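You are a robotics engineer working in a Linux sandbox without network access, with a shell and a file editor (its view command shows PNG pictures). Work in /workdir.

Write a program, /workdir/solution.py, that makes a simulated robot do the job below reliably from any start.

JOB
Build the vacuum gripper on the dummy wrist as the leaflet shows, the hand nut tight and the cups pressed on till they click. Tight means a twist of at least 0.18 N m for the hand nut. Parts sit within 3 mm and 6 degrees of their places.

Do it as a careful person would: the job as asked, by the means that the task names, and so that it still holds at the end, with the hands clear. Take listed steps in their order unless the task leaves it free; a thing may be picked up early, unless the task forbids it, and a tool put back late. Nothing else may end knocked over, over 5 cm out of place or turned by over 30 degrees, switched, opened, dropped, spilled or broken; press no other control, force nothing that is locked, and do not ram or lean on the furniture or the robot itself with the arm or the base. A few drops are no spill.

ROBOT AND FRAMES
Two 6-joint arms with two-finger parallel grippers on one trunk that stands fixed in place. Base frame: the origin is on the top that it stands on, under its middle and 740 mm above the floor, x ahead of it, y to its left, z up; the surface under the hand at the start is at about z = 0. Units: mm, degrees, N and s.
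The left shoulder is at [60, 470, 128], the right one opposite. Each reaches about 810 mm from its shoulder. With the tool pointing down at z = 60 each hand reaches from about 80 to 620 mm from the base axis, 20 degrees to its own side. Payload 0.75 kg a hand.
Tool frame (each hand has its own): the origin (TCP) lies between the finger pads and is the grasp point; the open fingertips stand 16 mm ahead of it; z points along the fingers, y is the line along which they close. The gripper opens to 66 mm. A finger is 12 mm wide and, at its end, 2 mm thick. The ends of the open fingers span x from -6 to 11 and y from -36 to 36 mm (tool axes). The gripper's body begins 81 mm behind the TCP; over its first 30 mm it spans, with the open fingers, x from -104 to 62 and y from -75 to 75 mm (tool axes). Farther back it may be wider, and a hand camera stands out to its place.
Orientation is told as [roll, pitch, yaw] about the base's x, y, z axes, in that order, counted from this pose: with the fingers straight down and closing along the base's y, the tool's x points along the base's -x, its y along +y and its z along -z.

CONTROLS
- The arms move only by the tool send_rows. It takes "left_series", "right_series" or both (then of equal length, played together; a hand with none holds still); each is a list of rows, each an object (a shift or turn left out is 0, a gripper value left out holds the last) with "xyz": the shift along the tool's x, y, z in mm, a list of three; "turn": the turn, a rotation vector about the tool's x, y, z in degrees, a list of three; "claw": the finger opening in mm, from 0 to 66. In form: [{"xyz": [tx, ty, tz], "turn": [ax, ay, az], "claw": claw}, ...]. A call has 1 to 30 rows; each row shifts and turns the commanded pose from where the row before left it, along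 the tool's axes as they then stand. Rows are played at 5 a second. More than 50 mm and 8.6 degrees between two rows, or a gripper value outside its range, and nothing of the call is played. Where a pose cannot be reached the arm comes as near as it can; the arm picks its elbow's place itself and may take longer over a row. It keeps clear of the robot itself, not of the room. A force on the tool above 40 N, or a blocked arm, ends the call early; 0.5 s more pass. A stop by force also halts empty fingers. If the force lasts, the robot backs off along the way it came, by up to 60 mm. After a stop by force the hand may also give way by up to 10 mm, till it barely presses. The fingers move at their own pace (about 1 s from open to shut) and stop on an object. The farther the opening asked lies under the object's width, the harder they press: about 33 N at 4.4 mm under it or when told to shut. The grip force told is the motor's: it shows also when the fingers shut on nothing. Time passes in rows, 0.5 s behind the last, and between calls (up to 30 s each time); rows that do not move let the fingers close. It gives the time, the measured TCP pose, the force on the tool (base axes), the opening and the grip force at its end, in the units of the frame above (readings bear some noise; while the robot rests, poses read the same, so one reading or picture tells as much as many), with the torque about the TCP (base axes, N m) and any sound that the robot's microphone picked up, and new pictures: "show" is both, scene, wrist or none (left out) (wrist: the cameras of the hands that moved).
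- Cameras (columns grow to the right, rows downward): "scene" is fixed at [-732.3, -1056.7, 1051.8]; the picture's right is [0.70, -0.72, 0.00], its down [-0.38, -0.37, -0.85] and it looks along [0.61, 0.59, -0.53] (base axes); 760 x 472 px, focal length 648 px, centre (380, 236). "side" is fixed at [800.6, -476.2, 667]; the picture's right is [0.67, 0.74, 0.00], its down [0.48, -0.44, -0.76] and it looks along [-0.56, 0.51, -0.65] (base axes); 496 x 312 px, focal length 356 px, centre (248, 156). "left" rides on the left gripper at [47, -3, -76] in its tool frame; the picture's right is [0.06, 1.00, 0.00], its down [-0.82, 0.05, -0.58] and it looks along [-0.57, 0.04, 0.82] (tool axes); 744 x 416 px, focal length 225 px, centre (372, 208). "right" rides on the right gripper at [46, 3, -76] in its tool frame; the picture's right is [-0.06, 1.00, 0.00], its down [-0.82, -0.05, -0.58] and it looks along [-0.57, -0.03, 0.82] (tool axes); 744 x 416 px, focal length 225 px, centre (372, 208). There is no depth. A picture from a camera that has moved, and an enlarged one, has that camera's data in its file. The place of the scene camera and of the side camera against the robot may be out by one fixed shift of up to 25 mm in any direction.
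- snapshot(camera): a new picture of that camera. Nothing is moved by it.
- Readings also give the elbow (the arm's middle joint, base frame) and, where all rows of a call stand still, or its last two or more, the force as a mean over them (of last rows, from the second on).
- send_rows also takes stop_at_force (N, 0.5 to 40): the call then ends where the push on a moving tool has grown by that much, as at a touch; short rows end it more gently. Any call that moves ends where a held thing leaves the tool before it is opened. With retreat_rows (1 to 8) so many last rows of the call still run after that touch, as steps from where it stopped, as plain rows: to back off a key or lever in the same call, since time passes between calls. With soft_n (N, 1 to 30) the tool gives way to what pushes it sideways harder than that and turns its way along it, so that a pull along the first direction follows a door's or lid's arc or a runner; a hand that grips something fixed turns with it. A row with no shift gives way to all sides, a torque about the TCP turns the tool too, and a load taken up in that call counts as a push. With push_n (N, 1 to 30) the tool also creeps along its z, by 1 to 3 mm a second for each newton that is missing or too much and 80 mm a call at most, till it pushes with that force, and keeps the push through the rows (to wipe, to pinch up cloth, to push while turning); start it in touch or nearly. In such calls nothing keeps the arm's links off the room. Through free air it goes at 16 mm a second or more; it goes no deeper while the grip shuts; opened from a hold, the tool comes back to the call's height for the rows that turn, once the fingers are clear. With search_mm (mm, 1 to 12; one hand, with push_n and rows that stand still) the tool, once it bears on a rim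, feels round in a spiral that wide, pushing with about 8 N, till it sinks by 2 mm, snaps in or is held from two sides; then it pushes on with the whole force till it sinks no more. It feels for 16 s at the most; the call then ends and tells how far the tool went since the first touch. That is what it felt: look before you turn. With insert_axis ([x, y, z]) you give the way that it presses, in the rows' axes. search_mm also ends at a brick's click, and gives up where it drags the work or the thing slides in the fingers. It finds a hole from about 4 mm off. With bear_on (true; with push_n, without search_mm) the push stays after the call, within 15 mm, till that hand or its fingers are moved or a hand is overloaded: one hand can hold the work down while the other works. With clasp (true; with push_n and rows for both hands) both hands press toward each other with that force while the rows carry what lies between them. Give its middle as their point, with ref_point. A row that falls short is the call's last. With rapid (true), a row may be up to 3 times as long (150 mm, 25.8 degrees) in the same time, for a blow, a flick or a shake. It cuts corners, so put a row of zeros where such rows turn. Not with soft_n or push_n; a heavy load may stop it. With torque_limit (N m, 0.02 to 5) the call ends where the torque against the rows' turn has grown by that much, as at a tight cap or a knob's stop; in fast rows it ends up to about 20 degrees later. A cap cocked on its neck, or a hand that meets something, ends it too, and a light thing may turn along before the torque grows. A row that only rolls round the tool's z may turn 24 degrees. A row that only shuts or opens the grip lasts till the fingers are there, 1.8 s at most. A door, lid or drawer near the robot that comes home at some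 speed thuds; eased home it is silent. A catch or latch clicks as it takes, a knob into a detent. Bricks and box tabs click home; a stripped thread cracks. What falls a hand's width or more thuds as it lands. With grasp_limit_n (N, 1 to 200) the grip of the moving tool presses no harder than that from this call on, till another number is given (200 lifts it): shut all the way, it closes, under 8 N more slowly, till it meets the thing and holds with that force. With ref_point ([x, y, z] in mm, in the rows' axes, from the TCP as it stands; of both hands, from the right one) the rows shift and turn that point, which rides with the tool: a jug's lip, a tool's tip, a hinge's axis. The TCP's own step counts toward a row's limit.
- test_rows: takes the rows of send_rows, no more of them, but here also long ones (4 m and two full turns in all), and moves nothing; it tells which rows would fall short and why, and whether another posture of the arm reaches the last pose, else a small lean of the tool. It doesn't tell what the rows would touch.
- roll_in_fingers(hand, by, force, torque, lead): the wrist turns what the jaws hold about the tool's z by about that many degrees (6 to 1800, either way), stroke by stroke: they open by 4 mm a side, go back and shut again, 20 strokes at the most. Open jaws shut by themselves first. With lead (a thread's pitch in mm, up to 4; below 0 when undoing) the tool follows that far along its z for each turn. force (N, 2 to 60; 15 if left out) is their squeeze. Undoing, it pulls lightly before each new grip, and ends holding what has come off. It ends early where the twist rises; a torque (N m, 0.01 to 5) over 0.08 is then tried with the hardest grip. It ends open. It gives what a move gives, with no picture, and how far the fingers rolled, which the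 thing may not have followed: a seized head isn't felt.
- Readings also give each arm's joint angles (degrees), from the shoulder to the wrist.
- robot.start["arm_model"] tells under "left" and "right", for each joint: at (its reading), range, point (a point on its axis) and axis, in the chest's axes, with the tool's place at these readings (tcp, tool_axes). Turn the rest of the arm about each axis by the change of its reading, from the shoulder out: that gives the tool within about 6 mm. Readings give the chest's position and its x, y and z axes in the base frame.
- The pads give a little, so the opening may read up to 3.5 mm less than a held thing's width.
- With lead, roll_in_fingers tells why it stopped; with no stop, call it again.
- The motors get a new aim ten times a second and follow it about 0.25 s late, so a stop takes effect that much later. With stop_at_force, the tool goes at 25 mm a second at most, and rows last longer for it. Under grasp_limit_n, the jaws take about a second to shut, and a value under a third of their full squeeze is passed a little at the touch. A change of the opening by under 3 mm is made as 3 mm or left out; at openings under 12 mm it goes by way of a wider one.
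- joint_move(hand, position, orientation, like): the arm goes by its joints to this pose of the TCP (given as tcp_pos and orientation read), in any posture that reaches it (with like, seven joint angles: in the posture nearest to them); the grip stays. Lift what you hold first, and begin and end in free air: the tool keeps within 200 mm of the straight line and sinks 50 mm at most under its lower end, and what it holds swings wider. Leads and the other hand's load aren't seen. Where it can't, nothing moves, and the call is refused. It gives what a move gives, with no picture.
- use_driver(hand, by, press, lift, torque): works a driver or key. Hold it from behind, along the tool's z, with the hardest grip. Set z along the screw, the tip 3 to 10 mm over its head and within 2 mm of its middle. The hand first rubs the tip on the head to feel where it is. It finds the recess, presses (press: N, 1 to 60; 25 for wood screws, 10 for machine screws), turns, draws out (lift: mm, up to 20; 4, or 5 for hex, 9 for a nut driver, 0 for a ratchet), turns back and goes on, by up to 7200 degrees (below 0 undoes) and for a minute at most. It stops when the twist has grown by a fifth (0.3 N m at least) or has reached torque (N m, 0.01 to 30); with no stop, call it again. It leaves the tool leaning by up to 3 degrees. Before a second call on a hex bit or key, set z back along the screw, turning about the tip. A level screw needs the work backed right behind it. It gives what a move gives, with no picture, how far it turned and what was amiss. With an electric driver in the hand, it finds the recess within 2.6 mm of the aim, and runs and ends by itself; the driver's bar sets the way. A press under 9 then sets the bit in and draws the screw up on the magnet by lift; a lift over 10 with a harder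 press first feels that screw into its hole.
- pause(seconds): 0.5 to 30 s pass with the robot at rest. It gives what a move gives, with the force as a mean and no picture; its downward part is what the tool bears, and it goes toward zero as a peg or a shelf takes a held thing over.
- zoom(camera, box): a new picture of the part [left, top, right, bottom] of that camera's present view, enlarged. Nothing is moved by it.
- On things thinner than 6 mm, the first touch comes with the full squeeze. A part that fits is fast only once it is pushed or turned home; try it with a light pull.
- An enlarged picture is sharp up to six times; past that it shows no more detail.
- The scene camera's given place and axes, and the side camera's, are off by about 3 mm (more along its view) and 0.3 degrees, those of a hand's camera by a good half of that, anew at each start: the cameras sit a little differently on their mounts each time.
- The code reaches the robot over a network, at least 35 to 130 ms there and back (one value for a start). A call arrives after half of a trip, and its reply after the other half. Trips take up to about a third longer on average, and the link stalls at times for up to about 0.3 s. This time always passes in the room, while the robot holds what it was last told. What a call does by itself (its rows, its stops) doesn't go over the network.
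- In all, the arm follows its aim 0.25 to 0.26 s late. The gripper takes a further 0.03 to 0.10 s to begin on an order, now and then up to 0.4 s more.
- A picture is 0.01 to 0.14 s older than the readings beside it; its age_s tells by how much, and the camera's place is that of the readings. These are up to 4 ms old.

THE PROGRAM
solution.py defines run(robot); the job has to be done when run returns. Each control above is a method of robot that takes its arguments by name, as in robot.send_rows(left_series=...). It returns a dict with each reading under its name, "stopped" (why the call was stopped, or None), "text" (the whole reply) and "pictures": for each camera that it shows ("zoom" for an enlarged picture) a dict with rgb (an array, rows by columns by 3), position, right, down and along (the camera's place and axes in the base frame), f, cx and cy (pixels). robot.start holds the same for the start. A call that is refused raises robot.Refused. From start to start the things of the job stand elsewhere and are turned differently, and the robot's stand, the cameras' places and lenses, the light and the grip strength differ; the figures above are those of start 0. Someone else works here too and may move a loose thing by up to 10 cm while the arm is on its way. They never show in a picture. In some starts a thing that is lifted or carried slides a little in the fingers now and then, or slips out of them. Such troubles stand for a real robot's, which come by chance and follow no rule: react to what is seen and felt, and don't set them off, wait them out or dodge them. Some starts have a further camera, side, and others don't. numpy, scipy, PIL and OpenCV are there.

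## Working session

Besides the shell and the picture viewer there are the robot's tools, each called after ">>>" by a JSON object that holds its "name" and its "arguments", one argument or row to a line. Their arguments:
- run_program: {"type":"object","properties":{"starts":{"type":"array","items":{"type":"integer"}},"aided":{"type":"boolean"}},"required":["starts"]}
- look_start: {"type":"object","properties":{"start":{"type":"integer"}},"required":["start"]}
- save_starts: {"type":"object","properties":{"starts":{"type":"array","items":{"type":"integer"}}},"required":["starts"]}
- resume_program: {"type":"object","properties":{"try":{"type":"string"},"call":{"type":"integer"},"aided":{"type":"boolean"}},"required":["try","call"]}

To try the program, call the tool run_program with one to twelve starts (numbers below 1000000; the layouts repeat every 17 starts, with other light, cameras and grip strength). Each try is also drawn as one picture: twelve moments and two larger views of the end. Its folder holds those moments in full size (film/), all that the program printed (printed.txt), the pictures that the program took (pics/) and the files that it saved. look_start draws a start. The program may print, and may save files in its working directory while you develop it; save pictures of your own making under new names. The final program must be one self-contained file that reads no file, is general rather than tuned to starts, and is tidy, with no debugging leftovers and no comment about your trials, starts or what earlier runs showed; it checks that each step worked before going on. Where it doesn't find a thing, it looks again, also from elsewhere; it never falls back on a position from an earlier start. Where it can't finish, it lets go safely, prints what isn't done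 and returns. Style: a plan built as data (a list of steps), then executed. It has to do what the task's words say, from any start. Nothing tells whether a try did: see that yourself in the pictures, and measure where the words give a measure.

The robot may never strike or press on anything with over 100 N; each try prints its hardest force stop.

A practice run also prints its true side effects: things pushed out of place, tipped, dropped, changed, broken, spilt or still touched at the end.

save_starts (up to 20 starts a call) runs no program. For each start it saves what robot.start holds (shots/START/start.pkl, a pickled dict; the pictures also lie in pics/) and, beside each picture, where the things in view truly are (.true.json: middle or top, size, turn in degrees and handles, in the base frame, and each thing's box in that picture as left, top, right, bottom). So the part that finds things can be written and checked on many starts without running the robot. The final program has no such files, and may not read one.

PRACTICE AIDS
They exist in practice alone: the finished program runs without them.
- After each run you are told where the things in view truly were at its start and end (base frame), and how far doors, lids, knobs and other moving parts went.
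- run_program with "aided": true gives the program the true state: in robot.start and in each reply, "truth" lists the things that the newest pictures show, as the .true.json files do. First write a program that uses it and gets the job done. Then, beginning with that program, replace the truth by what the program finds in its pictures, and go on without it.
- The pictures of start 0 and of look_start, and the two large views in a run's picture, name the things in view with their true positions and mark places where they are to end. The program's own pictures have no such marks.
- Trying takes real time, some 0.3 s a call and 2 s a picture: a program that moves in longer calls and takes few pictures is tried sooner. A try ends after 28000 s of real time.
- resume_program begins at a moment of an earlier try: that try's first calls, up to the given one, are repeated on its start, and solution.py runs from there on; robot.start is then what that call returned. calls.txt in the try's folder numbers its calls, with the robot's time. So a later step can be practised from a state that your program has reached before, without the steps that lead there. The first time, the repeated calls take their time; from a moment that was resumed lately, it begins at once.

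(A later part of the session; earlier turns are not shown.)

```bash
cd /workdir && cat dev/p5_eyes.py dev/p6_job.py
```

```text
# ---------------------------------------------------------------- finding things

# hue (degrees) and strength of each colour, counted from the table's own, and how much of a part shows it
COLOURS = {"green": (135, 190, 0.4, 9, 0.88), "brass": (67, 92, 0.5, 9, 0.5), "orange": (25, 64, 0.55, 9, 0.72),
           "red": (-20, 16, 0.4, 9, 0.85), "blue": (-150, -108, 0.42, 9, 0.72), "grey": (-150, -60, 0.08, 0.4, 0)}
GOOD_FIT = 0.6


def chroma(view):
    logs = np.log(view.smooth + 12)
    return logs[..., :2] - logs[..., 1:]


def on_level(view, pixels, z):
    """Where the lines of sight through these pixels come down to that height."""
    rays = view.rays(pixels) @ view.T[:3, :3].T
    return view.T[:3, 3] + rays * ((z - view.T[2, 3]) / np.minimum(rays[..., 2:], -1e-3))


def in_work_area(points):
    return (np.abs(points[..., 0] - 280) < 380) & (np.abs(points[..., 1]) < 640)


def hidden(view, points, others, grow=1.0):
    hit = np.zeros(len(points), bool)
    for shape, X in others:
        hit |= shape.hides(apply(inv(X), points), apply(inv(X), view.T[:3, 3]), grow)
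    return hit


def open_ground(view, others, stride=4):
    """A coarse mask of the pixels that look at the work area."""
    grid = np.stack(np.meshgrid(np.arange(0, view.w, stride), np.arange(0, view.h, stride)), -1) + (stride - 1) / 2
    points = on_level(view, grid.reshape(-1, 2), 0.0)
    free = (in_work_area(points) & ~hidden(view, points, others)).reshape(grid.shape[:2])
    return np.repeat(np.repeat(free, stride, 0), stride, 1)[:view.h, :view.w]


def table_tint(view, others):
    return np.median(chroma(view)[open_ground(view, others)], axis=0)


def colour_mask(view, tint, colour, gloss=0.0):
    """The pixels of that colour; with gloss, also those that a highlight has made paler."""
    a, b = np.moveaxis(chroma(view) - tint, 2, 0)
    low, high, weak, strong, _ = COLOURS[colour]
    strength = np.hypot(a, b)
    hue = wrap(np.degrees(np.arctan2(b, a)) - (low + high) / 2)
    return (np.abs(hue) < (high - low) / 2 + 18 * gloss) & (strength > weak * (1 - 0.4 * gloss)) & (strength < strong)


def colour_match(view, masks, shape, X, hand):
    """How well a fitted shape and the coloured patch at its place cover each other, from 0 to 1."""
    rim = view.project(apply(inv(view.T) @ X, shape.outline(apply(inv(X), view.T[:3, 3]), 4.0)[0]))
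    margin = 0.12 * np.ptp(rim, axis=0)
    ticks = np.linspace(rim.min(0) - margin, rim.max(0) + margin, 50)
    pixels = np.stack(np.meshgrid(*ticks.T), -1).reshape(-1, 2)
    pixels = pixels[view.inside(pixels, 0)].astype(int)
    far = apply(view.T, 2000 * view.rays(pixels))
    free = ~hidden(view, far, [hand])
    covered = hidden(view, far[free], [(shape, X)], 0.0)
    plain, glossy = (mask[pixels[free, 1], pixels[free, 0]] for mask in masks)
    return (covered & glossy).sum() / max((covered | plain).sum(), 1)


def blobs(view, tint, kind, ground):
    """Patches of a kind's colour and about its size: their pixels, and whether they are seen whole."""
    mask = (colour_mask(view, tint, kind.colour) & ground).astype(np.uint8)
    if kind.colour == "grey":
        mask = cv2.morphologyEx(mask, cv2.MORPH_OPEN, np.ones((4, 4), np.uint8))
    count, labels = cv2.connectedComponents(cv2.morphologyEx(mask, cv2.MORPH_CLOSE, np.ones((3, 3), np.uint8)))
    edge = cv2.erode(ground.astype(np.uint8), np.ones((5, 5), np.uint8), borderValue=0) == 0
    for label in range(1, count):
        rows, columns = np.nonzero(labels == label)
        if len(rows) < 8:
            continue
        pixels = np.c_[columns, rows]
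        length = max(cv2.minAreaRect(on_level(view, pixels, 15)[:, :2].astype(np.float32))[1])
        least = 0.35 * min(kind.size) if kind.round else 0.6 * max(kind.size)
        if least < length < 1.5 * max(kind.size) + 30:
            yield pixels, not edge[rows, columns].any()


def guesses_from(view, pixels, kind, rest):
    """Poses in that way of resting which might have given this patch."""
    points = on_level(view, pixels, min(Thing(kind, rest).middle[2], 20))
    (x, y), (a, b), angle = cv2.minAreaRect(points[:, :2].astype(np.float32))
    if kind.round:
        yaws = range(0, 360, 15) if lies(rest) else [0]
    else:
        yaws = angle + 90 * (b > a) + np.array([-4, 0, 4]) if kind.size[0] > 150 else range(0, 180, 9)
    return [standing(x, y, yaw) @ rest for yaw in yaws]


# ---------------------------------------------------------------- the bench: what stands where, and getting about

CARRY_HEIGHT = 190.0
SURVEY = ((230, -24), (250, -8), (270, 9), (290, 26))


def hand_at(x, y, z, yaw=0.0, lean=0.0):
    return standing(x, y, yaw, z) @ turn(y=-lean) @ pose(TOOL_DOWN)


def clearance(T, gap, cloud):
    """The room that the hand has at this pose; its body needs more than the fingers, most at the arms' feet."""
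    near = apply(inv(T), cloud[np.abs(cloud - T[:3, 3] + 90 * T[:3, 2]).max(1) < 175])
    x, y, z = apply(T, BODY.cloud).T
    feet = min(np.hypot(np.hypot(x - a, y - b), np.maximum(z - 110, 0)).min() for a, b, _ in SHOULDER.values())
    return min(hand_shape(round(gap)).distance(near), BODY.distance(near) - 5, z.min() - 5,
               np.interp(feet, (98, 118, 218), (0, 2, 102)))


def climb(side, T, step=18.0):
    """Poses from T straight up to the carrying height."""
    height = max(CARRY_HEIGHT - T[2, 3], 0)
    poses = [raised(side, T, h) for h in np.linspace(0, height, math.ceil(height / step) + 1)[1:]]
    return [T] + [P for P in poses if P is not None]


def assembled(mounted):
    """The dummy wrist with these parts on it, as one shape."""
    shape = Shape(25, 2.0).add(WRIST.shape)
    for kind, x in mounted:
        shape.add(kind.shape, x, kind.seat)
    return shape


class Bench:
    def __init__(self, robot):
        self.robot, self.reckoning = robot, Reckoning()
        self.arms = [Arm(robot, side, self.reckoning) for side in ("left", "right")]
        self.things, self.mounted, self.wrist_found, self.leaflet = [], [], False, None
        self.tint, self.busy, self.tried = {}, None, []

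    def seat(self, kind, x):
        return self.reckoning.wrist() @ shift(x, 0, kind.seat)

    def build(self, mounted=None):
        return assembled(self.mounted if mounted is None else mounted), self.reckoning.wrist()

    def landmark(self):
        """What the next part has to fit, and what else may hide it: the strip has too much play to go by."""
        top = [(kind, x) for kind, x in self.mounted if kind not in (ADAPTER, STRIP)]
        shape = Shape(80, 1.0).add(STUD) if top else Shape(40, 1.5).add(WRIST.shape)
        for kind, x in top:
            shape.add(kind.shape, x, kind.seat)
        return shape, [(kind.shape, self.seat(kind, x)) for kind, x in self.mounted if (kind, x) not in top]

    def scenery(self):
        robot = [(POLE, np.eye(4))] + [(ARM_FOOT, shift(*shoulder[:2])) for shoulder in SHOULDER.values()]
        return robot + ([(LEAFLET, self.leaflet)] if self.leaflet is not None else [])

    def obstacles(self, but=None, mounted=None):
        shapes = self.scenery() + [self.build(mounted)] + [(t.kind.shape, t.X) for t in self.things if t is not but]
        return np.vstack([apply(X, shape.cloud) for shape, X in shapes])

    def screens(self, arm, but=None):
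        """What may hide a loose thing from this arm's camera."""
        return [arm.hand(), self.build()] + [(t.kind.shape, t.X) for t in self.things if t is not but and t.kind.round]

    def use(self, arm):
        """Make room for this arm."""
        if self.busy not in (None, arm):
            self.park(self.busy)
        self.busy = arm

    def park(self, arm):
        y = SHOULDER[arm.side][1]
        self.travel(arm, hand_at(270, 0.85 * y, 280, -0.04 * y))

    def travel(self, arm, goal):
        """Up, across by the joints (round the tall things if need be) and down."""
        arm.reading_for(goal)
        if np.linalg.norm((goal - arm.T)[:2, 3]) < 25 and apart(goal, arm.T)[1] < 15:
            return arm.slide(goal, 18.0)
        up = [arm.reading_for(T) for T in climb(arm.side, arm.T)]
        down = [arm.reading_for(T) for T in climb(arm.side, goal)[::-1]]
        tall = np.vstack([apply(X, shape.cloud) for shape, X in self.scenery()])
        offsets, best = self.reckoning.offsets(arm.side), None
        for pull in (0, 15, 30, 45):
            via = (up[-1] + down[0]) / 2 + pull * np.array([0, -1, 0.8, 0, 0.2, 0])
            across = [a + (b - a) * s for a, b in ((up[-1], via), (via, down[0])) for s in np.linspace(0, 1, 7)[1:]]
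            room = min(self.room(arm, forward(arm.side, q + offsets), tall) for q in across[1:-2])
            if best is None or room > best[0]:
                best = room, via
            if room > 25:
                break
        arm.follow(up[1:] + [best[1]] + down, pace=0.9)

    def room(self, arm, T, cloud):
        room = clearance(T, arm.gap, cloud)
        if arm.held is not None:
            room = min(room, arm.held.kind.shape.distance(apply(inv(T @ arm.in_hand), cloud)))
        return room

    def hover(self, arm, at, back, z, yaw=0.0, lean=0.0):
        """Hold the hand over a spot, drawn back toward its shoulder; whether the arm can."""
        out = unit((at - SHOULDER[arm.side]) * (1, 1, 0))
        heading = math.degrees(math.atan2(out[1], out[0]))
        T = raised(arm.side, hand_at(*(at - back * out)[:2], z, heading + yaw, lean), 0)
        tall = np.vstack([apply(X, shape.cloud) for shape, X in self.scenery()])
        if T is None or posture(arm.side, T) is None or clearance(T, 66, tall) < 15:
            return False
        self.travel(arm, T)
        return True

    # ------------------------------------------------------------ looking

    def find_wrist(self, arm):
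        """Find the dummy wrist from above, with a camera whose pose is still rough."""
        for x, lean in ((250, -2), (230, -18), (280, 14), (200, -30)):
            self.travel(arm, hand_at(x, math.copysign(150, SHOULDER[arm.side][1]), 300, 0, lean))
            view = arm.look()
            self.tint.setdefault(arm.side, table_tint(view, [arm.hand()]))
            found = []
            for pixels, _ in blobs(view, self.tint[arm.side], WRIST, open_ground(view, [arm.hand()])):
                guesses = [X for z in (-15, 10) for X in guesses_from(view, pixels, WRIST, shift(z=z))]
                found.append(locate(view, WRIST.shape, guesses, 25, (30, 30, 30, 6, 6, 8), [arm.hand()]))
            for rough in sorted(found, key=lambda f: -f.score)[:2]:
                close = arm.look(apply(rough.X, WRIST.shape.cloud), 15)
                fit = locate(close, WRIST.shape, [rough.X], 8, (20, 20, 30, 6, 6, 6), [arm.hand()])
                if fit.score < GOOD_FIT:
                    continue
                towards = self.reckoning.x[32] if self.wrist_found else 90
                fit.X = fit.X @ turn(z=180 * (abs(wrap(yaw_of(fit.X) - towards)) > 90))
                if not self.wrist_found:
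                    self.reckoning.x[30:] = fit.X[0, 3], fit.X[1, 3], yaw_of(fit.X)
                if self.reckoning.observe(arm, close, WRIST.shape, fit):
                    self.wrist_found = True
                    return
        raise Trouble("the dummy wrist was not found")

    def sight_build(self, arm, view, reach=6.0, wide=1.0, screens=()):
        """Fit the build in this picture and correct the reckoning by it; its pose, or None."""
        (shape, others), X = self.landmark(), self.reckoning.wrist()
        others += [arm.hand(), *screens] + ([(arm.held.kind.shape, arm.T @ arm.in_hand)] if arm.held else [])
        fit = locate(view, shape, [X], reach, wide * np.array([4, 4, 3, 1, 1, 1]), others)
        if fit.score > GOOD_FIT and self.reckoning.observe(arm, view, shape, fit):
            return fit.X
        return None

    def sight_site(self, arm, x, screens=()):
        """The pose of the build, from a close look around this place on it."""
        shape, X = self.build()
        view = arm.look(apply(X, shape.cloud[np.abs(shape.cloud[:, 0] - x) < 60]), 8)
        seen = self.sight_build(arm, view, screens=screens)
        return X if seen is None else seen

    def calibrate(self):
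        """Show each hand's camera the dummy wrist from several postures."""
        for arm in sorted(self.arms, key=lambda a: -abs(a.T[1, 3])):
            self.park(arm)
            arm.rest()
        for arm in self.arms:
            self.use(arm)
            self.find_wrist(arm)
            seen = 0
            for stance in ((60, 220, 0, 10), (30, 190, 70, 0), (30, 190, -70, 0), (90, 150, 0, 35), (0, 170, 0, 0)):
                if self.hover(arm, self.reckoning.wrist()[:3, 3], *stance):
                    view = arm.look(apply(self.reckoning.wrist(), WRIST.shape.cloud), 20)
                    seen += self.sight_build(arm, view, 25, 3) is not None
            if seen < 2:
                raise Trouble("the dummy wrist was not seen well enough")

    def find_leaflet(self):
        guesses = [standing(x, y, yaw) for y in range(-350, 351, 70) for x in range(380, 621, 40)
                   for yaw in range(-24, 25, 8)]
        guesses.sort(key=lambda X: abs(X[1, 3]))
        for arm, y, lean in itertools.product(self.arms[::-1], (70, 200), (44, 34)):
            self.use(arm)
            self.travel(arm, hand_at(220, math.copysign(y, SHOULDER[arm.side][1]), 320, 0, lean))
            fit = locate(arm.look(), LEAFLET, guesses, 45, (40, 40, 6, 1, 1, 6), [arm.hand()], keep=6)
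            if fit.score > 0.5:
                self.leaflet = standing(fit.X[0, 3], fit.X[1, 3], yaw_of(fit.X))
                return

    def fit_part(self, arm, view, kind, guesses, reach, spread, others, shape=None, **options):
        """Fit a part by its edges and by its colour."""
        shape, share = shape or kind.shape, COLOURS[kind.colour][-1]
        masks = [colour_mask(view, self.tint[arm.side], kind.colour, gloss) for gloss in (0, 1)]

        def judge(X):
            return min(colour_match(view, masks, shape, X, arm.hand()) / share, 1.0) if share else 1.0

        return locate(view, shape, guesses, reach, spread, others, judge=judge, **options)

    def known(self, colour, at):
        return any(t.kind.colour == colour and np.linalg.norm((t.middle - at)[:2]) < 18 + t.kind.size[0] / 4
                   for t in self.things)

    def identify(self, arm, view, pixels, kind, reach):
        """Fit a thing to a patch of a picture, in an enlarged one, in each way that it can rest."""
        best, close = Fit(None), None
        for rest in kind.rests:
            guesses = guesses_from(view, pixels, kind, rest)
            close = close or arm.look(apply(guesses[0], kind.shape.cloud), reach + 5)
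            spread = (reach, reach, 5, 1.5, 1.5, 6)
            fit = self.fit_part(arm, close, kind, guesses, reach, spread, self.screens(arm), level=True)
            fit.score -= 0.03 * max(unrest(fit.X, kind.nearest_rest(fit.X)) - 5, 0)
            best = max(best, fit, key=lambda f: f.score)
            if best.score > 0.8:
                break
        return best

    def scan(self, arm, kinds):
        """Add the things of these kinds that this arm's camera sees from where it is."""
        view = arm.look()
        ground = open_ground(view, [arm.hand(), self.build()] + self.scenery())
        for kind in kinds:
            for pixels, whole in blobs(view, self.tint[arm.side], kind, ground):
                points = on_level(view, pixels, 15)
                if self.known(kind.colour, (points.min(0) + points.max(0)) / 2):
                    continue
                fit = self.identify(arm, view, pixels, kind, 20 if whole else 45)
                if fit.score > (GOOD_FIT if whole else 0.75) and not self.known(kind.colour, Thing(kind, fit.X).middle):
                    self.things.append(Thing(kind, fit.X))
                    if kind is STRIP and fit.X[2, 3] > 7 and not any(t.kind is REST for t in self.things):
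                        self.things.append(Thing(REST, fit.X @ inv(STRIP.rests[0])))

    def survey(self, kinds=KINDS):
        for arm in sorted(self.arms, key=lambda a: a is not self.busy):
            self.use(arm)
            for x, lean in SURVEY:
                self.travel(arm, hand_at(x, math.copysign(200, SHOULDER[arm.side][1]), 300, 0, lean))
                self.scan(arm, kinds)

    def look_round(self, arm, kind, at):
        """Look for a thing that is not where it was, from above that spot."""
        count = len(self.things)
        for stance in ((40, 250, 0, 10), (40, 230, 90, 10), (40, 230, -90, 10)):
            if len(self.things) == count and self.hover(arm, at, *stance):
                self.scan(arm, (kind,))

    def recheck(self, arm, thing):
        """Look closely at a thing under the hand and correct its place; whether it is still there."""
        kind, others = thing.kind, self.screens(arm, thing)
        view = arm.look(thing.cloud, 14)
        about = shift(*thing.middle)
        guesses = [about @ turn(z=a) @ inv(about) @ thing.X for a in (0, -3, 3)[:1 if kind.round else 3]]
        fit = self.fit_part(arm, view, kind, guesses, 14, (14, 14, 5, 1.5, 1.5, 6), others, level=True)
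        if fit.score < GOOD_FIT:
            return False
        level = kind.nearest_rest(fit.X)[2, 3]
        free = refine(view, kind.shape, fit.X, (5, 5, 10, 4, 4, 4), others, reaches=(0.7, 0.5))
        thing.X = fit.X
        if (free.score > GOOD_FIT and tilt_of(free.X) < 3 and abs(free.X[2, 3] - level) < 4
                and self.reckoning.observe(arm, view, kind.shape, free, level)):
            middle = apply(free.X, (0, 0, kind.shape.middle))
            thing.X = standing(*middle[:2], yaw_of(free.X), middle[2] - kind.shape.middle)
        return True

    def sight_held(self, arm):
        """Look how the part sits in the fingers: as it was taken, slid down or swung; whether it is seen there."""
        kind, X = arm.held.kind, arm.T @ arm.in_hand
        if kind.round:
            X = X @ turn(z=math.degrees(math.atan2(arm.in_hand[1, 1], arm.in_hand[1, 0])) - 90)
        shapes = [Squashed(kind.shape, (1, y, 1)) for y in np.arange(1.0, 0.55, -0.06)] if kind is CUP else [kind.shape]
        slid = [shift(z=-down) @ X for down in (4, 8, 12)]
        swung = [X @ shift(z=kind.grip_z) @ turn(y=a) @ shift(z=-kind.grip_z) for a in range(-80, 81, 8)]
        spread, best = (3, 2, 3, 1.5, 4, 1.5), Fit(None)
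        for guesses, reach, keep in (([X], 6, 3), (slid, 8, 5), (swung, 18, 6)):
            view = arm.look(apply(guesses[len(guesses) // 2], kind.shape.cloud), reach + 1)
            for shape in shapes:
                fit = self.fit_part(arm, view, kind, guesses, reach, spread, [arm.hand()], shape, keep=keep)
                best = max(best, fit, key=lambda f: f.score)
            if best.score > 0.7:
                break
        if best.score > GOOD_FIT:
            arm.in_hand = inv(arm.T) @ best.X
        return best.score > GOOD_FIT

    def sight_seated(self, arm, kind, x):
        """The pose of a part that was let go at its place, or None."""
        for stance, reach in ((None, 5), ((30, 200, 0, 10), 15), ((30, 200, 80, 10), 15), ((30, 200, -80, 10), 15)):
            if stance is None or self.hover(arm, self.seat(kind, x)[:3, 3], *stance):
                X = self.seat(kind, x)
                view = arm.look(apply(X, kind.shape.cloud), reach + 7)
                guesses = [shift(z=z) @ X for z in np.arange(0, kind.lift if stance or kind is NUT else 1, 6)]
                rest = self.build([part for part in self.mounted if part != (kind, x)])
                fit = self.fit_part(arm, view, kind, guesses, reach, (3, 3, 5, 3, 3, 3), [arm.hand(), rest])
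                if fit.score > GOOD_FIT:
                    return fit.X
        return None
```

```bash
cd /workdir && cat dev/p7_job.py
```

```text
# ---------------------------------------------------------------- the job

ORDER = ([(ADAPTER, 0.0), (MANIFOLD, 0.0)] + [(STEM, x) for x in SOCKETS] + [(STRIP, 0.0), (NUT, 0.0)]
         + [(CUP, x) for x in SOCKETS])
LEANS = (0, 10, 20, 28, 36, 44)
ROLL_END = 155.0
TIGHT = 0.3

Move = collections.namedtuple("Move", "thing arm pick place cost room")


def still(rows):
    return [{}] * rows


def wound_back(side, T):
    """The pose with the last joint turned back for a whole stroke."""
    return T @ turn(z=-ROLL_END - inverse(side, T)[5])


def plumb(T):
    return pose(swing(T[:3, 2], -UP) @ T[:3, :3], T[:3, 3])


def cheapest(moves):
    return min(filter(None, moves), key=lambda move: move.cost, default=None)


class Job(Bench):

    # ------------------------------------------------------------ choosing a grip

    def best_hold(self, arm, kind, X, grip, cloud, rise):
        """The cheapest hand pose for a part at X that can go straight up by rise: cost, room, pose."""
        options = []
        for spin in range(0, 360, 15 if kind.round and not lies(X) else 180):
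            T = X @ turn(z=spin) @ grip
            low, high = posture(arm.side, T), posture(arm.side, shift(z=rise) @ T)
            if low is not None and high is not None and tilt_of(T) > 115:
                stretch = max(48 - min(low[2], high[2]), 0) + max(20 - min(low[4], high[4]), 0)
                repeats = sum(np.less(apart(T, before), (15, 20)).all() for before in self.tried)
                options.append((0.15 * stretch + 0.03 * abs(low[3]) + 0.006 * abs(low[5]) + 3 * repeats, T))
        best = (math.inf, -math.inf, None)
        cloud = cloud[np.abs(cloud - X[:3, 3] - 100 * UP).max(1) < 300]
        for cost, T in sorted(options, key=lambda option: option[0]):
            if cost > best[0]:
                break
            room = math.inf
            for P in climb(arm.side, T, 24.0):
                room = min(room, clearance(P, kind.opening, cloud))
                if room < 1:
                    break
            cost += 0.06 * max(14 - room, 0) ** 2
            if room >= 1 and cost < best[0]:
                best = cost, room, T
        return best

    def plan_move(self, thing, X, rise=20.0, mounted=None, leans=LEANS):
        """The cheapest arm and grip that take a thing from where it is to X, or None."""
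        kind, best = thing.kind, None
        cloud = self.obstacles(thing, mounted)
        above = apply(inv(thing.X), cloud[cloud[:, 2] > thing.cloud[:, 2].max()])
        if thing.upright and kind.shape.distance(above * (1, 1, 0.05)) < 1:
            return None
        tilts = tilt_of(thing.X), tilt_of(X)
        if max(tilts) > 30:
            leans = [np.mean(tilts) + more for more in (0, -5, 5, -10, 10)]
        for across, lean, sign, arm in itertools.product((0, 90) if kind is ADAPTER else (0,), leans, (1, -1), self.arms):
            slants = [abs(tilt - lean) for tilt in tilts]
            depth = min(kind.deepest(thing.X, slants[0]), kind.deepest(X, slants[1]))
            cost = 0.025 * (sum(slants) + 2 * across)
            if depth < 0.5 or lean == 0 > sign or best and cost > best.cost:
                continue
            grip = turn(z=across) @ kind.grip(sign * lean, depth)
            taking, room, pick = self.best_hold(arm, kind, thing.X, grip, cloud, 20)
            if pick is None or best and cost + taking > best.cost:
                continue
            putting, _, place = self.best_hold(arm, kind, X, grip, cloud, rise)
            if place is not None and not (best and cost + taking + putting > best.cost):
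                best = Move(thing, arm, pick, place, cost + taking + putting, room)
        return best

    def plan_mount(self, thing, x, mounted=None, leaning=False):
        """A round part is fitted with plumb fingers if at all possible: a leaning wrist gives way under a push."""
        kind = thing.kind
        if not thing.upright:
            return None
        leans = LEANS if not kind.round or leaning and kind is not NUT else (0,)
        move = self.plan_move(thing, self.seat(kind, x), kind.lift + 16, mounted, leans)
        return move._replace(place=wound_back(move.arm.side, move.place)) if move and kind is NUT else move

    def choose(self, kind, x):
        """The best loose part for this place; looks for one, or stands one up within reach, if need be."""
        for _ in range(5):
            loose = [thing for thing in self.things if thing.kind is kind]
            move = cheapest(self.plan_mount(thing, x) for thing in loose)
            if not loose:
                self.survey((kind,))
            elif move or not any(self.move_aside(thing, x) for thing in loose):
                move = move or cheapest(self.plan_mount(thing, x, leaning=True) for thing in loose)
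                if move:
                    return move
                self.make_room(loose[0])
        raise Trouble("no %s was found within reach" % kind.name)

    # ------------------------------------------------------------ taking a part and putting it down

    def take(self, move):
        arm, thing, kind = move.arm, move.thing, move.thing.kind
        in_hand = inv(move.pick) @ thing.X
        self.tried.append(move.pick)
        self.use(arm)
        arm.claw(kind.opening)
        self.travel(arm, raised(arm.side, move.pick, thing.cloud[:, 2].max() - move.pick[2, 3] + FINGERTIP + 22))
        was = thing.middle
        there = self.recheck(arm, thing)
        if not there or np.linalg.norm(thing.middle - was) > 6 + move.room / 2:
            if not there:
                self.things.remove(thing)
                self.look_round(arm, kind, was)
            raise Trouble("the %s is no longer where it was" % kind.name)
        grip = thing.X @ inv(in_hand)
        over = raised(arm.side, grip, arm.T[2, 3] - grip[2, 3] - 8)
        arm.follow(arm.line(over) + arm.line(shift(z=10) @ grip, 8.0, over))
        arm.sink(grip, (4, 0))
        arm.settle(grip, in_hand @ shift(z=kind.grip_z), (1.5, 1.5, 1.2, 1.2, 2.0), 2)
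        if arm.force[2] > 7:
            arm.ease()
        arm.held, arm.in_hand = thing, inv(arm.T) @ thing.X
        self.things.remove(thing)
        arm.claw(0)
        if not self.grips(arm):
            raise Trouble("the %s was not gripped" % kind.name)
        arm.rise(15)

    def grips(self, arm):
        kind = arm.held.kind
        return (0.45 if kind is CUP else 0.7) * kind.width - 2 < arm.gap < kind.width + 2

    def tool_for(self, arm, X, like):
        """The tool pose that brings the held part to X, spun about the part's axis to be near the pose like."""
        spin = yaw_of(inv(X) @ like @ arm.in_hand)
        return X @ turn(z=spin if arm.held.kind.round else 180 * round(spin / 180)) @ inv(arm.in_hand)

    def let_go(self, arm, rise):
        arm.claw(arm.held.kind.opening)
        arm.held = None
        arm.rise(rise)

    def set_down(self, arm, X, place):
        """Stand the held part on the table at X."""
        thing = arm.held
        self.travel(arm, raised(arm.side, place, 30))
        self.sight_held(arm)
        goal = self.tool_for(arm, X, place)
        arm.sink(goal, (12, 5))
        arm.settle(goal, arm.in_hand, (4, 4, 1, 1, 3), 2)
        arm.lower(goal, force=7)
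        arm.ease()
        thing.X = shift(*(arm.T @ arm.in_hand - X)[:2, 3]) @ X
        self.things.append(thing)
        self.let_go(arm, thing.cloud[:, 2].max() + 15)
        if not self.recheck(arm, thing):
            self.things.remove(thing)
            self.look_round(arm, thing.kind, thing.middle)

    def bare_spots(self, thing):
        """Places on the table with room for this thing, the handiest first."""
        cloud = self.obstacles(thing, ORDER)
        spots = np.array(list(itertools.product(range(120, 421, 20), range(-360, 361, 20))), float)
        room = cKDTree(cloud[cloud[:, 2] < 150, :2]).query(spots)[0] - thing.kind.size[0] / 2
        cost = (np.linalg.norm(spots - thing.X[:2, 3], axis=1) + 8 * np.maximum(60 - room, 0)
                + np.linalg.norm(spots - self.reckoning.wrist()[:2, 3], axis=1))
        return [spots[k] for k in np.argsort(cost) if room[k] > min(25, room.max() - 5)]

    def move_aside(self, thing, x):
        """Move a part to a bare spot, and upright or one step nearer to that, so that it can go on to its place."""
        kind, spots = thing.kind, self.bare_spots(thing)
        goals = [standing(*spot, yaw_of(thing.X)) for spot in spots[:120:3] if tilt_of(thing.X) < 150]
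        if not thing.upright:
            goals = goals[::3] + [standing(*spot, yaw) @ kind.rests[1] for spot in spots[:90:9] for yaw in range(0, 360, 45)]
        best = None
        for number, X in enumerate(goals):
            if best and best[0] < 0.15 * number + 1:
                break
            move = self.plan_move(thing, X)
            if move is None:
                continue
            was, thing.X = thing.X, X
            if thing.upright:
                onward = self.plan_mount(thing, x, ORDER[:ORDER.index((kind, x))])
            else:
                onward = self.plan_move(thing, standing(*thing.middle[:2]))
            thing.X = was
            if onward and onward.room > (10 if kind.round and not lies(X) else 2):
                cost = move.cost + onward.cost + 0.15 * number
                best = best if best and best[0] < cost else (cost, move, X)
        if best:
            _, move, X = best
            self.take(move)
            self.set_down(move.arm, X, move.place)
        return bool(best)

    def next_place(self, thing):
        """The nearest of the free places for this kind of part."""
        free = [x for kind, x in ORDER if kind is thing.kind and (kind, x) not in self.mounted]
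        return min(free, key=lambda x: np.linalg.norm(self.seat(thing.kind, x)[:3, 3] - thing.middle))

    def make_room(self, thing):
        """Move a small neighbour away from a part that the hand cannot get at."""
        def gap(other):
            return thing.kind.shape.distance(apply(inv(thing.X), other.cloud))

        near = sorted((t for t in self.things if t.kind.round and t is not thing and gap(t) < 45), key=gap)
        if not any(self.move_aside(t, self.next_place(t)) for t in near):
            self.things = []
            self.survey()
            raise Trouble("the %s cannot be reached" % thing.kind.name)

    def clear_site(self):
        """Move away the small parts that the build would come to overhang or crowd."""
        def in_the_way(thing):
            along, across, _ = np.abs(apply(inv(self.reckoning.wrist()), thing.cloud)).min(0)
            return thing.kind.round and along < 125 and across < 32

        for _ in range(8):
            if not any(self.move_aside(t, self.next_place(t)) for t in self.things[:] if in_the_way(t)):
                return

    # ------------------------------------------------------------ fitting a part

    def height(self, arm, goal):
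        """How far the held part is above its seat."""
        return (arm.T @ arm.in_hand)[2, 3] - (goal @ arm.in_hand)[2, 3]

    def astray(self, arm, goal):
        """How far the held part is beside its seat."""
        return np.linalg.norm(((arm.T - goal) @ arm.in_hand)[:2, 3])

    def line_up(self, move, x):
        """Bring the part just over its first touch, by sight; the tool's pose with the part seated."""
        arm, kind = move.arm, move.thing.kind
        view_from = shift(z=kind.lift + 18) @ self.tool_for(arm, self.seat(kind, x), move.place)
        if not kind.round:
            aside = self.reckoning.wrist()[:3, 1] * (kind.width / 2 + 38)
            view_from = shift(*aside * -np.sign(aside[0])) @ view_from
        self.travel(arm, raised(arm.side, view_from, 0))
        if not self.sight_held(arm) or tilt_of(move.place @ arm.in_hand) > (8 if kind is NUT else 12):
            raise Trouble("the %s has shifted in the fingers" % kind.name)
        X = self.sight_site(arm, x)
        entry = apply(X, (x, 0, kind.seat + kind.lift))
        goal = self.tool_for(arm, standing(*entry[:2], yaw_of(X), entry[2] - kind.lift), move.place)
        arm.slide(shift(z=kind.lift + 18) @ goal)
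        arm.sink(goal, kind.lift + np.array([12, 7, 4]))
        arm.settle(goal, arm.in_hand, (0.8, 0.8, 1.0, 1.0, 0.7))
        return goal

    def slip_on(self, arm, goal, play):
        """Lower the part lightly, and feel for the hole where it stops; whether it came within play of its seat."""
        kind = arm.held.kind
        arm.lower(goal, kind.lift - 5)
        if self.height(arm, goal) > play:
            arm.press(9, still(3), search_mm=3)
        if not kind.round and play < self.height(arm, goal) < kind.lift - 6:
            up = arm.T[:3, :3].T @ UP
            arm.press(7, [{"turn": (up * a).tolist()} for a in [0.5] * 6 + [-0.5] * 12 + [0.5] * 6 + [0] * 6])
        return self.height(arm, goal) < play and self.astray(arm, goal) < 4.5

    def click_on(self, arm, goal):
        """Push the held cup harder and harder till it clicks or the fingers slide; whether it is on its stem."""
        if not self.slip_on(arm, goal, 3.5):
            return False
        on_stem = (arm.T @ arm.in_hand - goal @ arm.in_hand)[:2, 3]
        for force in (12, 18, 23, 28):
            if not arm.heard and self.height(arm, goal) > -6 and self.astray(arm, goal) < 6:
                arm.bear(shift(*on_stem, self.height(arm, goal)) @ goal, arm.in_hand, force)
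        arm.ease()
        return bool(arm.heard) or self.sight_held(arm) and self.astray(arm, goal) < 4 and tilt_of(arm.T @ arm.in_hand) < 8

    def press_cup(self, arm, X):
        """Press with the fingertips on a cup that sits on its stem, till it clicks."""
        tip = shift(CUP.pad, 0, FINGERTIP)
        goal = pose(plumb(arm.T)[:3, :3], apply(X, (0, 0, CUP.size[2]))) @ inv(tip)
        arm.claw(14)
        self.travel(arm, shift(z=18) @ goal)
        arm.sink(goal, (10, 4))
        arm.settle(goal, tip, (1, 1, 1, 1, 5))
        arm.lower(goal)
        for force in (16, 22, 27, 32):
            if not arm.heard and arm.over(goal) > -8:
                arm.bear(shift(z=arm.over(goal)) @ goal, tip, force)
        arm.ease()
        arm.rise(30)
        arm.claw(CUP.opening)

    def start_nut(self, arm, goal, feel):
        """Set the nut on the stud and give it a first turn; whether it then holds against a light pull."""
        arm.lower(goal)
        if feel:
            arm.press(4, still(3), search_mm=2)
            arm.sink(arm.T, (-5,), free=False)
        arm.roll(ROLL_END)
        before = self.height(arm, goal)
        arm.slide(shift(z=7) @ arm.T, 2.0, free=False)
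        return self.height(arm, goal) - before < 4

    def sits(self, kind, x, X):
        """Whether a part at X is at its place; the nut may still be high on the stud."""
        off = (X - self.seat(kind, x)) @ (0, 0, kind.shape.middle, 1)
        return math.hypot(*off[:2]) < 4.5 and off[2] < (10 if kind is NUT else 3.5) and tilt_of(X) < 6

    def mount(self, kind, x):
        """Take a part, fit it at its place, let go and see that it sits."""
        move = self.choose(kind, x)
        arm = move.arm
        self.take(move)
        for attempt in range(6):
            goal = self.line_up(move, x)
            arm.heard = ""
            if kind is NUT:
                on = self.start_nut(arm, goal, attempt % 2)
            else:
                on = self.click_on(arm, goal) if kind is CUP else self.slip_on(arm, goal, 2.5)
            arm.ease()
            if on:
                break
            arm.rise(kind.lift + 20 - self.height(arm, goal))
        else:
            raise Trouble("the %s does not go on" % kind.name)
        self.let_go(arm, kind.size[2] + 20)
        X = self.sight_seated(arm, kind, x)
        if X is not None and kind is CUP and not arm.heard:
            self.press_cup(arm, X)
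            X = self.sight_seated(arm, kind, x)
        if X is not None and not self.sits(kind, x, X):
            self.sight_site(arm, x, [(kind.shape, X)])
            X = self.sight_seated(arm, kind, x)
        if X is None:
            self.look_round(arm, kind, self.seat(kind, x)[:3, 3])
            raise Trouble("the %s is not at its place" % kind.name)
        if not self.sits(kind, x, X) or kind is CUP and not arm.heard:
            self.things.append(Thing(kind, X))
            raise Trouble("the %s does not sit right" % kind.name)
        self.mounted.append((kind, x))

    def turn_nut(self, arm, at):
        """Run the nut down stroke by stroke, then turn on in small steps till it is tight."""
        snug = False
        for _ in range(16):
            arm.roll(-ROLL_END)
            for _ in range(2):
                if np.linalg.norm(arm.T[:3, 3] - at) > 2.2:
                    arm.slide(pose(plumb(arm.T)[:3, :3], at), 3.0)
            arm.claw(0)
            if abs(arm.gap - NUT.width) > 5:
                raise Trouble("the hand nut is not between the fingers")
            if snug or arm.roll(ROLL_END, 16.0, torque_limit=0.12):
                twists = [0.0]
                while len(twists) < 30 and arm.aim[5] < ROLL_END + 10:
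                    arm.roll(arm.aim[5] + 3)
                    twists.append(arm.twisting())
                    if min(twists[-2:]) > TIGHT:
                        return
            snug = arm.twisting() > 0.12
            arm.claw(NUT.opening)
        raise Trouble("the hand nut does not get tight")

    def tighten(self):
        """Screw the started nut down till it is tight, and see that it then sits on the strip."""
        if (NUT, 0) not in self.mounted:
            self.mount(NUT, 0.0)
        cloud, grip = self.obstacles(mounted=ORDER[:ORDER.index((NUT, 0))]), NUT.grip(0, 3.0)
        holds = [(self.best_hold(arm, NUT, self.seat(NUT, 0), grip, cloud, 25), arm) for arm in self.arms]
        (_, _, T), arm = min(holds, key=lambda hold: hold[0][0])
        self.use(arm)
        arm.claw(NUT.opening)
        self.travel(arm, raised(arm.side, wound_back(arm.side, T), 36))
        X = self.sight_seated(arm, NUT, 0)
        if X is None:
            self.mounted.remove((NUT, 0))
            raise Trouble("the hand nut is not on the stud")
        T = wound_back(arm.side, pose(T[:3, :3], (*X[:2, 3], T[2, 3])))
        self.travel(arm, shift(z=22) @ T)
        arm.sink(T, (10, 4, 0))
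        self.turn_nut(arm, T[:3, 3])
        arm.ease()
        arm.claw(NUT.opening)
        arm.rise(38)
        self.sight_site(arm, 0)
        X = self.sight_seated(arm, NUT, 0)
        if X is None or X[2, 3] > NUT.seat + 2.5:
            raise Trouble("the hand nut is not down on the strip")

    # ------------------------------------------------------------ after trouble

    def put_away(self, arm):
        """Put the held part on a bare spot: upright or, failing that, as it hangs in the fingers."""
        thing, kind = arm.held, arm.held.kind
        self.sight_held(arm)
        hanging = pose(TOOL_DOWN) @ arm.in_hand
        lowest = min(apply(hanging, kind.shape.cloud)[:, 2].min(), -FINGERTIP - 2)
        cloud, spots = self.obstacles(), self.bare_spots(thing)[:200:4]
        for rest, spot in itertools.product((np.eye(4), shift(z=-lowest) @ hanging), spots):
            for yaw in (yaw_of(thing.X),) if kind.size[0] > 150 else (0, 45, 90, 135):
                X = standing(*spot, yaw) @ rest
                place = self.best_hold(arm, kind, X, inv(arm.in_hand), cloud, 30)[2]
                if place is not None:
                    return self.set_down(arm, X, place)
        raise Trouble("there is no room to put the %s down" % kind.name)

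    def recover(self):
        """Get the working hand empty and clear."""
        arm = self.busy
        if arm is None:
            return
        arm.rest()
        thing, at = arm.held, arm.T[:3, 3]
        up = max(CARRY_HEIGHT - 30 - at[2], 5)
        if thing is None:
            if arm.squeezing:
                arm.claw(min(arm.gap + 14, 66))
        elif self.grips(arm):
            arm.rise(up)
            self.put_away(arm)
        else:
            self.let_go(arm, up)
            self.look_round(arm, thing.kind, at)

    def clear_hands(self):
        for arm in sorted(self.arms, key=lambda a: a is not self.busy):
            self.park(arm)


Step = collections.namedtuple("Step", "name action arguments")

def fitting(kind, x=0.0):
    return Step("fit the %s" % kind.name + (" at %+.0f mm" % x if x else ""), Job.mount, (kind, x))


PLAN = [Step("find the dummy wrist", Job.calibrate, ()),
        Step("find the leaflet", Job.find_leaflet, ()),
        Step("find the parts", Job.survey, ()),
        Step("clear the site", Job.clear_site, ()),
        fitting(ADAPTER),
        fitting(MANIFOLD),
        *[fitting(STEM, x) for x in SOCKETS],
        fitting(STRIP),
        fitting(NUT),
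        Step("tighten the hand nut", Job.tighten, ()),
        *[fitting(CUP, x) for x in SOCKETS],
        Step("clear the hands", Job.clear_hands, ())]


def carry_out(job, step, tries=6):
    """Do a step, starting it afresh after trouble; whether it got done."""
    troubled = False
    for _ in range(tries):
        try:
            if troubled:
                job.recover()
            step.action(job, *step.arguments)
            return True
        except (Trouble, job.robot.Refused) as trouble:
            print("%s: %s" % (step.name, trouble))
            troubled = True
    return False


def run(robot):
    job = Job(robot)
    for number, step in enumerate(PLAN):
        if not carry_out(job, step):
            carry_out(job, Step("let go", Job.recover, ()), 2)
            carry_out(job, PLAN[-1], 2)
            print("Not done:", "; ".join(left.name for left in PLAN[number:-1]))
            return
    print("The vacuum gripper is built.")
```

```bash
cd /workdir && cat dev/dbg.py; cat dev/lg dev/sm; cat dev/ed.py
```

```text
# ---- development only
import pickle,time,traceback,os
np.set_printoptions(precision=2,suppress=True,linewidth=200)
_LOG=open('log.txt','w',buffering=1); VIEWS=[]; CALLS=[0]
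def note(*a): _LOG.write(' '.join(map(str,(f'[{CALLS[0]}]',)+a))+'\n')
class Counting:
    def __init__(s,robot,n=0): s._r=robot; s.start=robot.start; s.Refused=robot.Refused; CALLS[0]=n
    def __getattr__(s,name):
        f=getattr(s._r,name)
        def g(**k):
            r=f(**k); CALLS[0]+=1
            if name not in('zoom','snapshot'):
                extra=[l for l in r.get('text','').split('\n') if l and not l.startswith(('left','right','chest','time','truth','picture','stops so far'))]
                extra+=[f'{a}: {b}' for a,b in r.items() if not a.startswith(('left','right','chest','time','truth','picture','text','stopped','stops so far')) and not any(l.startswith(a) for l in extra)]
                if extra or name not in('send_rows','joint_move') or (len(k)>1 and name!='joint_move'):
                    note('  ',name,{a:b for a,b in k.items() if 'series' not in a and a not in('position','orientation','insert_axis')},'t',r.get('time'),' / '.join(extra).replace('; the commanded pose is now the measured one',' [cmd=meas]'))
            return r
        return g
def xyz(X): return '(%.1f %.1f %.1f | %.1f tilt %.1f)'%(*X[:3,3],yaw_of(X),angle_between(X[:3,2],UP))
_look=Arm.look
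def look(s,*a,**k):
    v=_look(s,*a,**k); v.n=CALLS[0]
    VIEWS.append(dict(n=CALLS[0],h=s.side,q=v.q,jpg=cv2.imencode('.webp',v.rgb,[cv2.IMWRITE_WEBP_QUALITY,101])[1],f=v.f,centre=v.centre,T=v.T,tool=s.T,gap=s.gap,fits=[])); v.rec=VIEWS[-1]
    return v
Arm.look=look
_locate=locate
def shape_name(sh):
    for k in KINDS+(WRIST,):
        if k.shape is sh or k.shape is getattr(sh,'shape',0): return k.name
    return 'leaflet' if sh is globals().get('LEAFLET') else 'build'
def locate(view,shape,guesses,*a,**k):
    f=_locate(view,shape,guesses,*a,**k); d=twist(inv(guesses[0])@f.X)
    note('   fit',shape_name(shape),'score %.2f n %d'%(f.score,f.count),xyz(f.X),'moved',d.round(1),'sd',None if f.covariance is None else np.sqrt(np.diag(f.covariance)).round(2))
    if hasattr(view,'rec'):
        others=a[2] if len(a)>2 else k.get('others',())
        view.rec['fits'].append((shape_name(shape),f.score,inv(view.T)@f.X,seen_edges(view,shape,f.X,others,shape.step)[1].astype(np.float32)))
    return f
_observe=Reckoning.observe
def observe(s,arm,view,shape,fit,level=None):
    b=arm.T; ok=_observe(s,arm,view,shape,fit,level)
    note('   obs',arm.side,'ok' if ok else 'REJECTED','chi %.1f'%s.chi,'tool moved',(arm.T-b)[:3,3].round(1),'dq',s.offsets(arm.side).round(1),'cam',s.mount_shift(arm.side)[:3,3].round(1),'wrist',s.x[30:].round(1))
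    return ok
Reckoning.observe=observe
def finish(robot):
    pickle.dump((robot.start.get('truth'),VIEWS),open('views.pkl','wb')); pickle.dump(FOLLOWS,open('follows.pkl','wb'))
BYNAME={k.name:k for k in KINDS+(REST,)}
def save(job,name):
    st=dict(n=CALLS[0],K=dict(job.reckoning.__dict__),things=[(t.kind.name,t.X) for t in job.things],mounted=[(k.name,x) for k,x in job.mounted],
      job={k:v for k,v in job.__dict__.items() if k not in('robot','reckoning','arms','things','mounted','busy')},busy=job.busy and job.busy.side,
      arms=[({k:v for k,v in a.__dict__.items() if k not in('robot','reckoning','held','reply','picture','rest','sink')},a.held and (a.held.kind.name,a.held.X)) for a in job.arms])
    pickle.dump(st,open(f'state_{name}.pkl','wb')); note('STATE',name)
def restore(robot,st):
    job=Job.__new__(Job); job.robot=robot; job.reckoning=Reckoning(); job.reckoning.__dict__.update(st['K']); job.__dict__.update(st['job'])
    job.things=[Thing(BYNAME[k],X) for k,X in st['things']]; job.mounted=[(BYNAME[m[0]],m[1]) for m in st['mounted']]; job.arms=[]
    for d,held in st['arms']:
        a=Arm.__new__(Arm); a.__dict__.update(d); a.robot,a.reckoning,a.held=robot,job.reckoning,held and Thing(BYNAME[held[0]],held[1]); job.arms.append(a); a.reply=robot.start
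    job.busy=next((a for a in job.arms if a.side==st['busy']),None); CALLS[0]=st['n']
    return job
def where(arm,goal,frame,tag=''):
    A,B=goal@frame,arm.T@frame; d=np.r_[(B-A)[:3,3],rotvec(B[:3,:3]@A[:3,:3].T)]
    note('  ',tag,'off',d.round(2),'F',arm.force.round(1),'lag',(arm.q-arm.aim).round(2),'gap',arm.gap)
_take=Job.take
def take(s,m):
    note('TAKE',m.thing.kind.name,m.arm.side,'slant %.0f %.0f'%(180-tilt_of(m.pick),180-tilt_of(m.place)),'cost %.1f room %.1f'%(m.cost,m.room),xyz(m.thing.X),'q',inverse(m.arm.side,m.pick).round(0),inverse(m.arm.side,m.place).round(0)); _take(s,m); note('   gap',m.arm.gap)
Job.take=take
_settle=Arm.settle
def settle(s,goal,frame,*a,**k):
    n=CALLS[0]; r=_settle(s,goal,frame,*a,**k); where(s,goal,frame,'settled in %d'%(CALLS[0]-n)); return r
Arm.settle=settle
_press=Arm.press
def press(s,*a,**k):
    F=s.in_hand if s.held else shift(0,0,FINGERTIP); T=s.T; rest=s.rest; seen=[]
    def r(): seen.append((s.T,s.force)); rest()
    s.rest=r
    try: _press(s,*a,**k)
    finally: del s.rest
    U,f=seen[0]; note('   pressed',((U@F)-(T@F))[:3,3].round(1),'at',xyz(U@F),'F',f,'gap',s.gap,'rest',((s.T@F)-(U@F))[:3,3].round(1),s.force)
Arm.press=press
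FOLLOWS=[]
_follow=Arm.follow
def follow(s,readings,pace=1.0,free=True,**k):
    import sys
    rec=dict(n=CALLS[0],side=s.side,q0=s.q,aim0=s.aim,path=np.array(readings),lag=s.sag.copy(),free=free,held=s.held and s.held.kind.name,by=sys._getframe(1).f_code.co_name)
    _follow(s,readings,pace,free,**k); rec.update(q=s.q,aim=s.aim,F=s.force); FOLLOWS.append(rec)
Arm.follow=follow
_lower=Arm.lower
def lower(s,goal,*a,**kk):
    F=s.in_hand if s.held else shift(0,0,FINGERTIP); seq=[]; sink=s.sink
    def k(*b,**c): sink(*b,**c); d=((s.T-goal)@F)[:3,3]; seq.append('%.0f(%.1f,%.1f)'%(d[2],d[0],d[1]))
    s.sink=k
    try: _lower(s,goal,*a,**kk)
    finally: del s.sink
    note('   lowered',' '.join(seq),'F',s.force,'tilt %.1f'%tilt_of(s.T@F))
Arm.lower=lower
_bear=Arm.bear
def bear(s,T,F,force):
    _bear(s,T,F,force); where(s,T,F,'bear %d'%force)
Arm.bear=bear
_roll=Arm.roll
def roll(s,*a,**k):
    r=_roll(s,*a,**k); note('   roll q6 %.0f'%s.q[5],r,'tw %.2f'%s.twisting(),xyz(s.T@shift(0,0,FINGERTIP)@turn(x=180)),'gap',s.gap); return r
Arm.roll=roll
_carry_out=carry_out
def carry_out(job,step,*a):
    save(job,step.name.replace('fit the ','').replace(' mm','').replace(' at ','').replace(' ','_')); return _carry_out(job,step,*a)
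_print=print
def print(*a): note('PRINT',*a); _print(f'[{CALLS[0]}]',*a)
_run=run
def run(robot):
    robot=Counting(robot)
    try: _run(robot)
    except Exception as e: note(traceback.format_exc()); print('EXC',repr(e))
    finish(robot)
def run_from(robot,path,first):
    robot=Counting(robot); job=restore(robot,pickle.load(open('/workdir/runs/'+path,'rb')))
    try:
        for step in PLAN[next(i for i,s in enumerate(PLAN) if first in s.name):]:
            if not carry_out(job,step): break
    except Exception as e: note(traceback.format_exc()); print('EXC',repr(e))
    finish(robot)
#!/bin/bash
# lg run from-pattern [lines]
f=$(ls -d /workdir/runs/$1*|head -1)/log.txt
sed -n "/$2/,\$p" $f | grep -v 'obs .* ok\|joint_move\|^  *[~^]*$' | sed 's/ sd .*//; s/ lag .*gap/ gap/; s/send_rows //; s/stopped in row . (\w* hand): //; s/the \w* tool went since the first touch/went/; s/  */ /g' | cut -c1-${W:-200} | head -${3:-60}
#!/bin/bash
# sm RUN...: one line per run
for p in "$@"; do for r in /workdir/runs/$p*; do f=$r/log.txt
echo "$(basename $r): takes $(grep -c TAKE $f) snaps $(grep -c 'heard: snap' $f) searches $(grep -c search_mm $f) tw $(grep ' roll q6' $f|tail -2|sed 's/.* tw //; s/ .*//'|tr '\n' ' ') other: $(grep -o 'heard: [a-z ]*' $f|grep -v snap|sort|uniq -c|tr '\n' ' '|sed 's/  */ /g') lowfits $(grep -c REJECTED $f)"
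done; done
class F:
    def __init__(s,n): s.p='/workdir/dev/'+n+'.py'; s.s=open(s.p).read()
    def rep(s,a,b):
        assert s.s.count(a)==1,(s.s.count(a),a); s.s=s.s.replace(a,b); return s
    def between(s,a,b,new):
        assert s.s.count(a)==1,(s.s.count(a),a); i=s.s.index(a); j=s.s.index(b,i+len(a)) if b else len(s.s); s.s=s.s[:i]+new+s.s[j:]; return s
    def save(s): open(s.p,'w').write(s.s)
```

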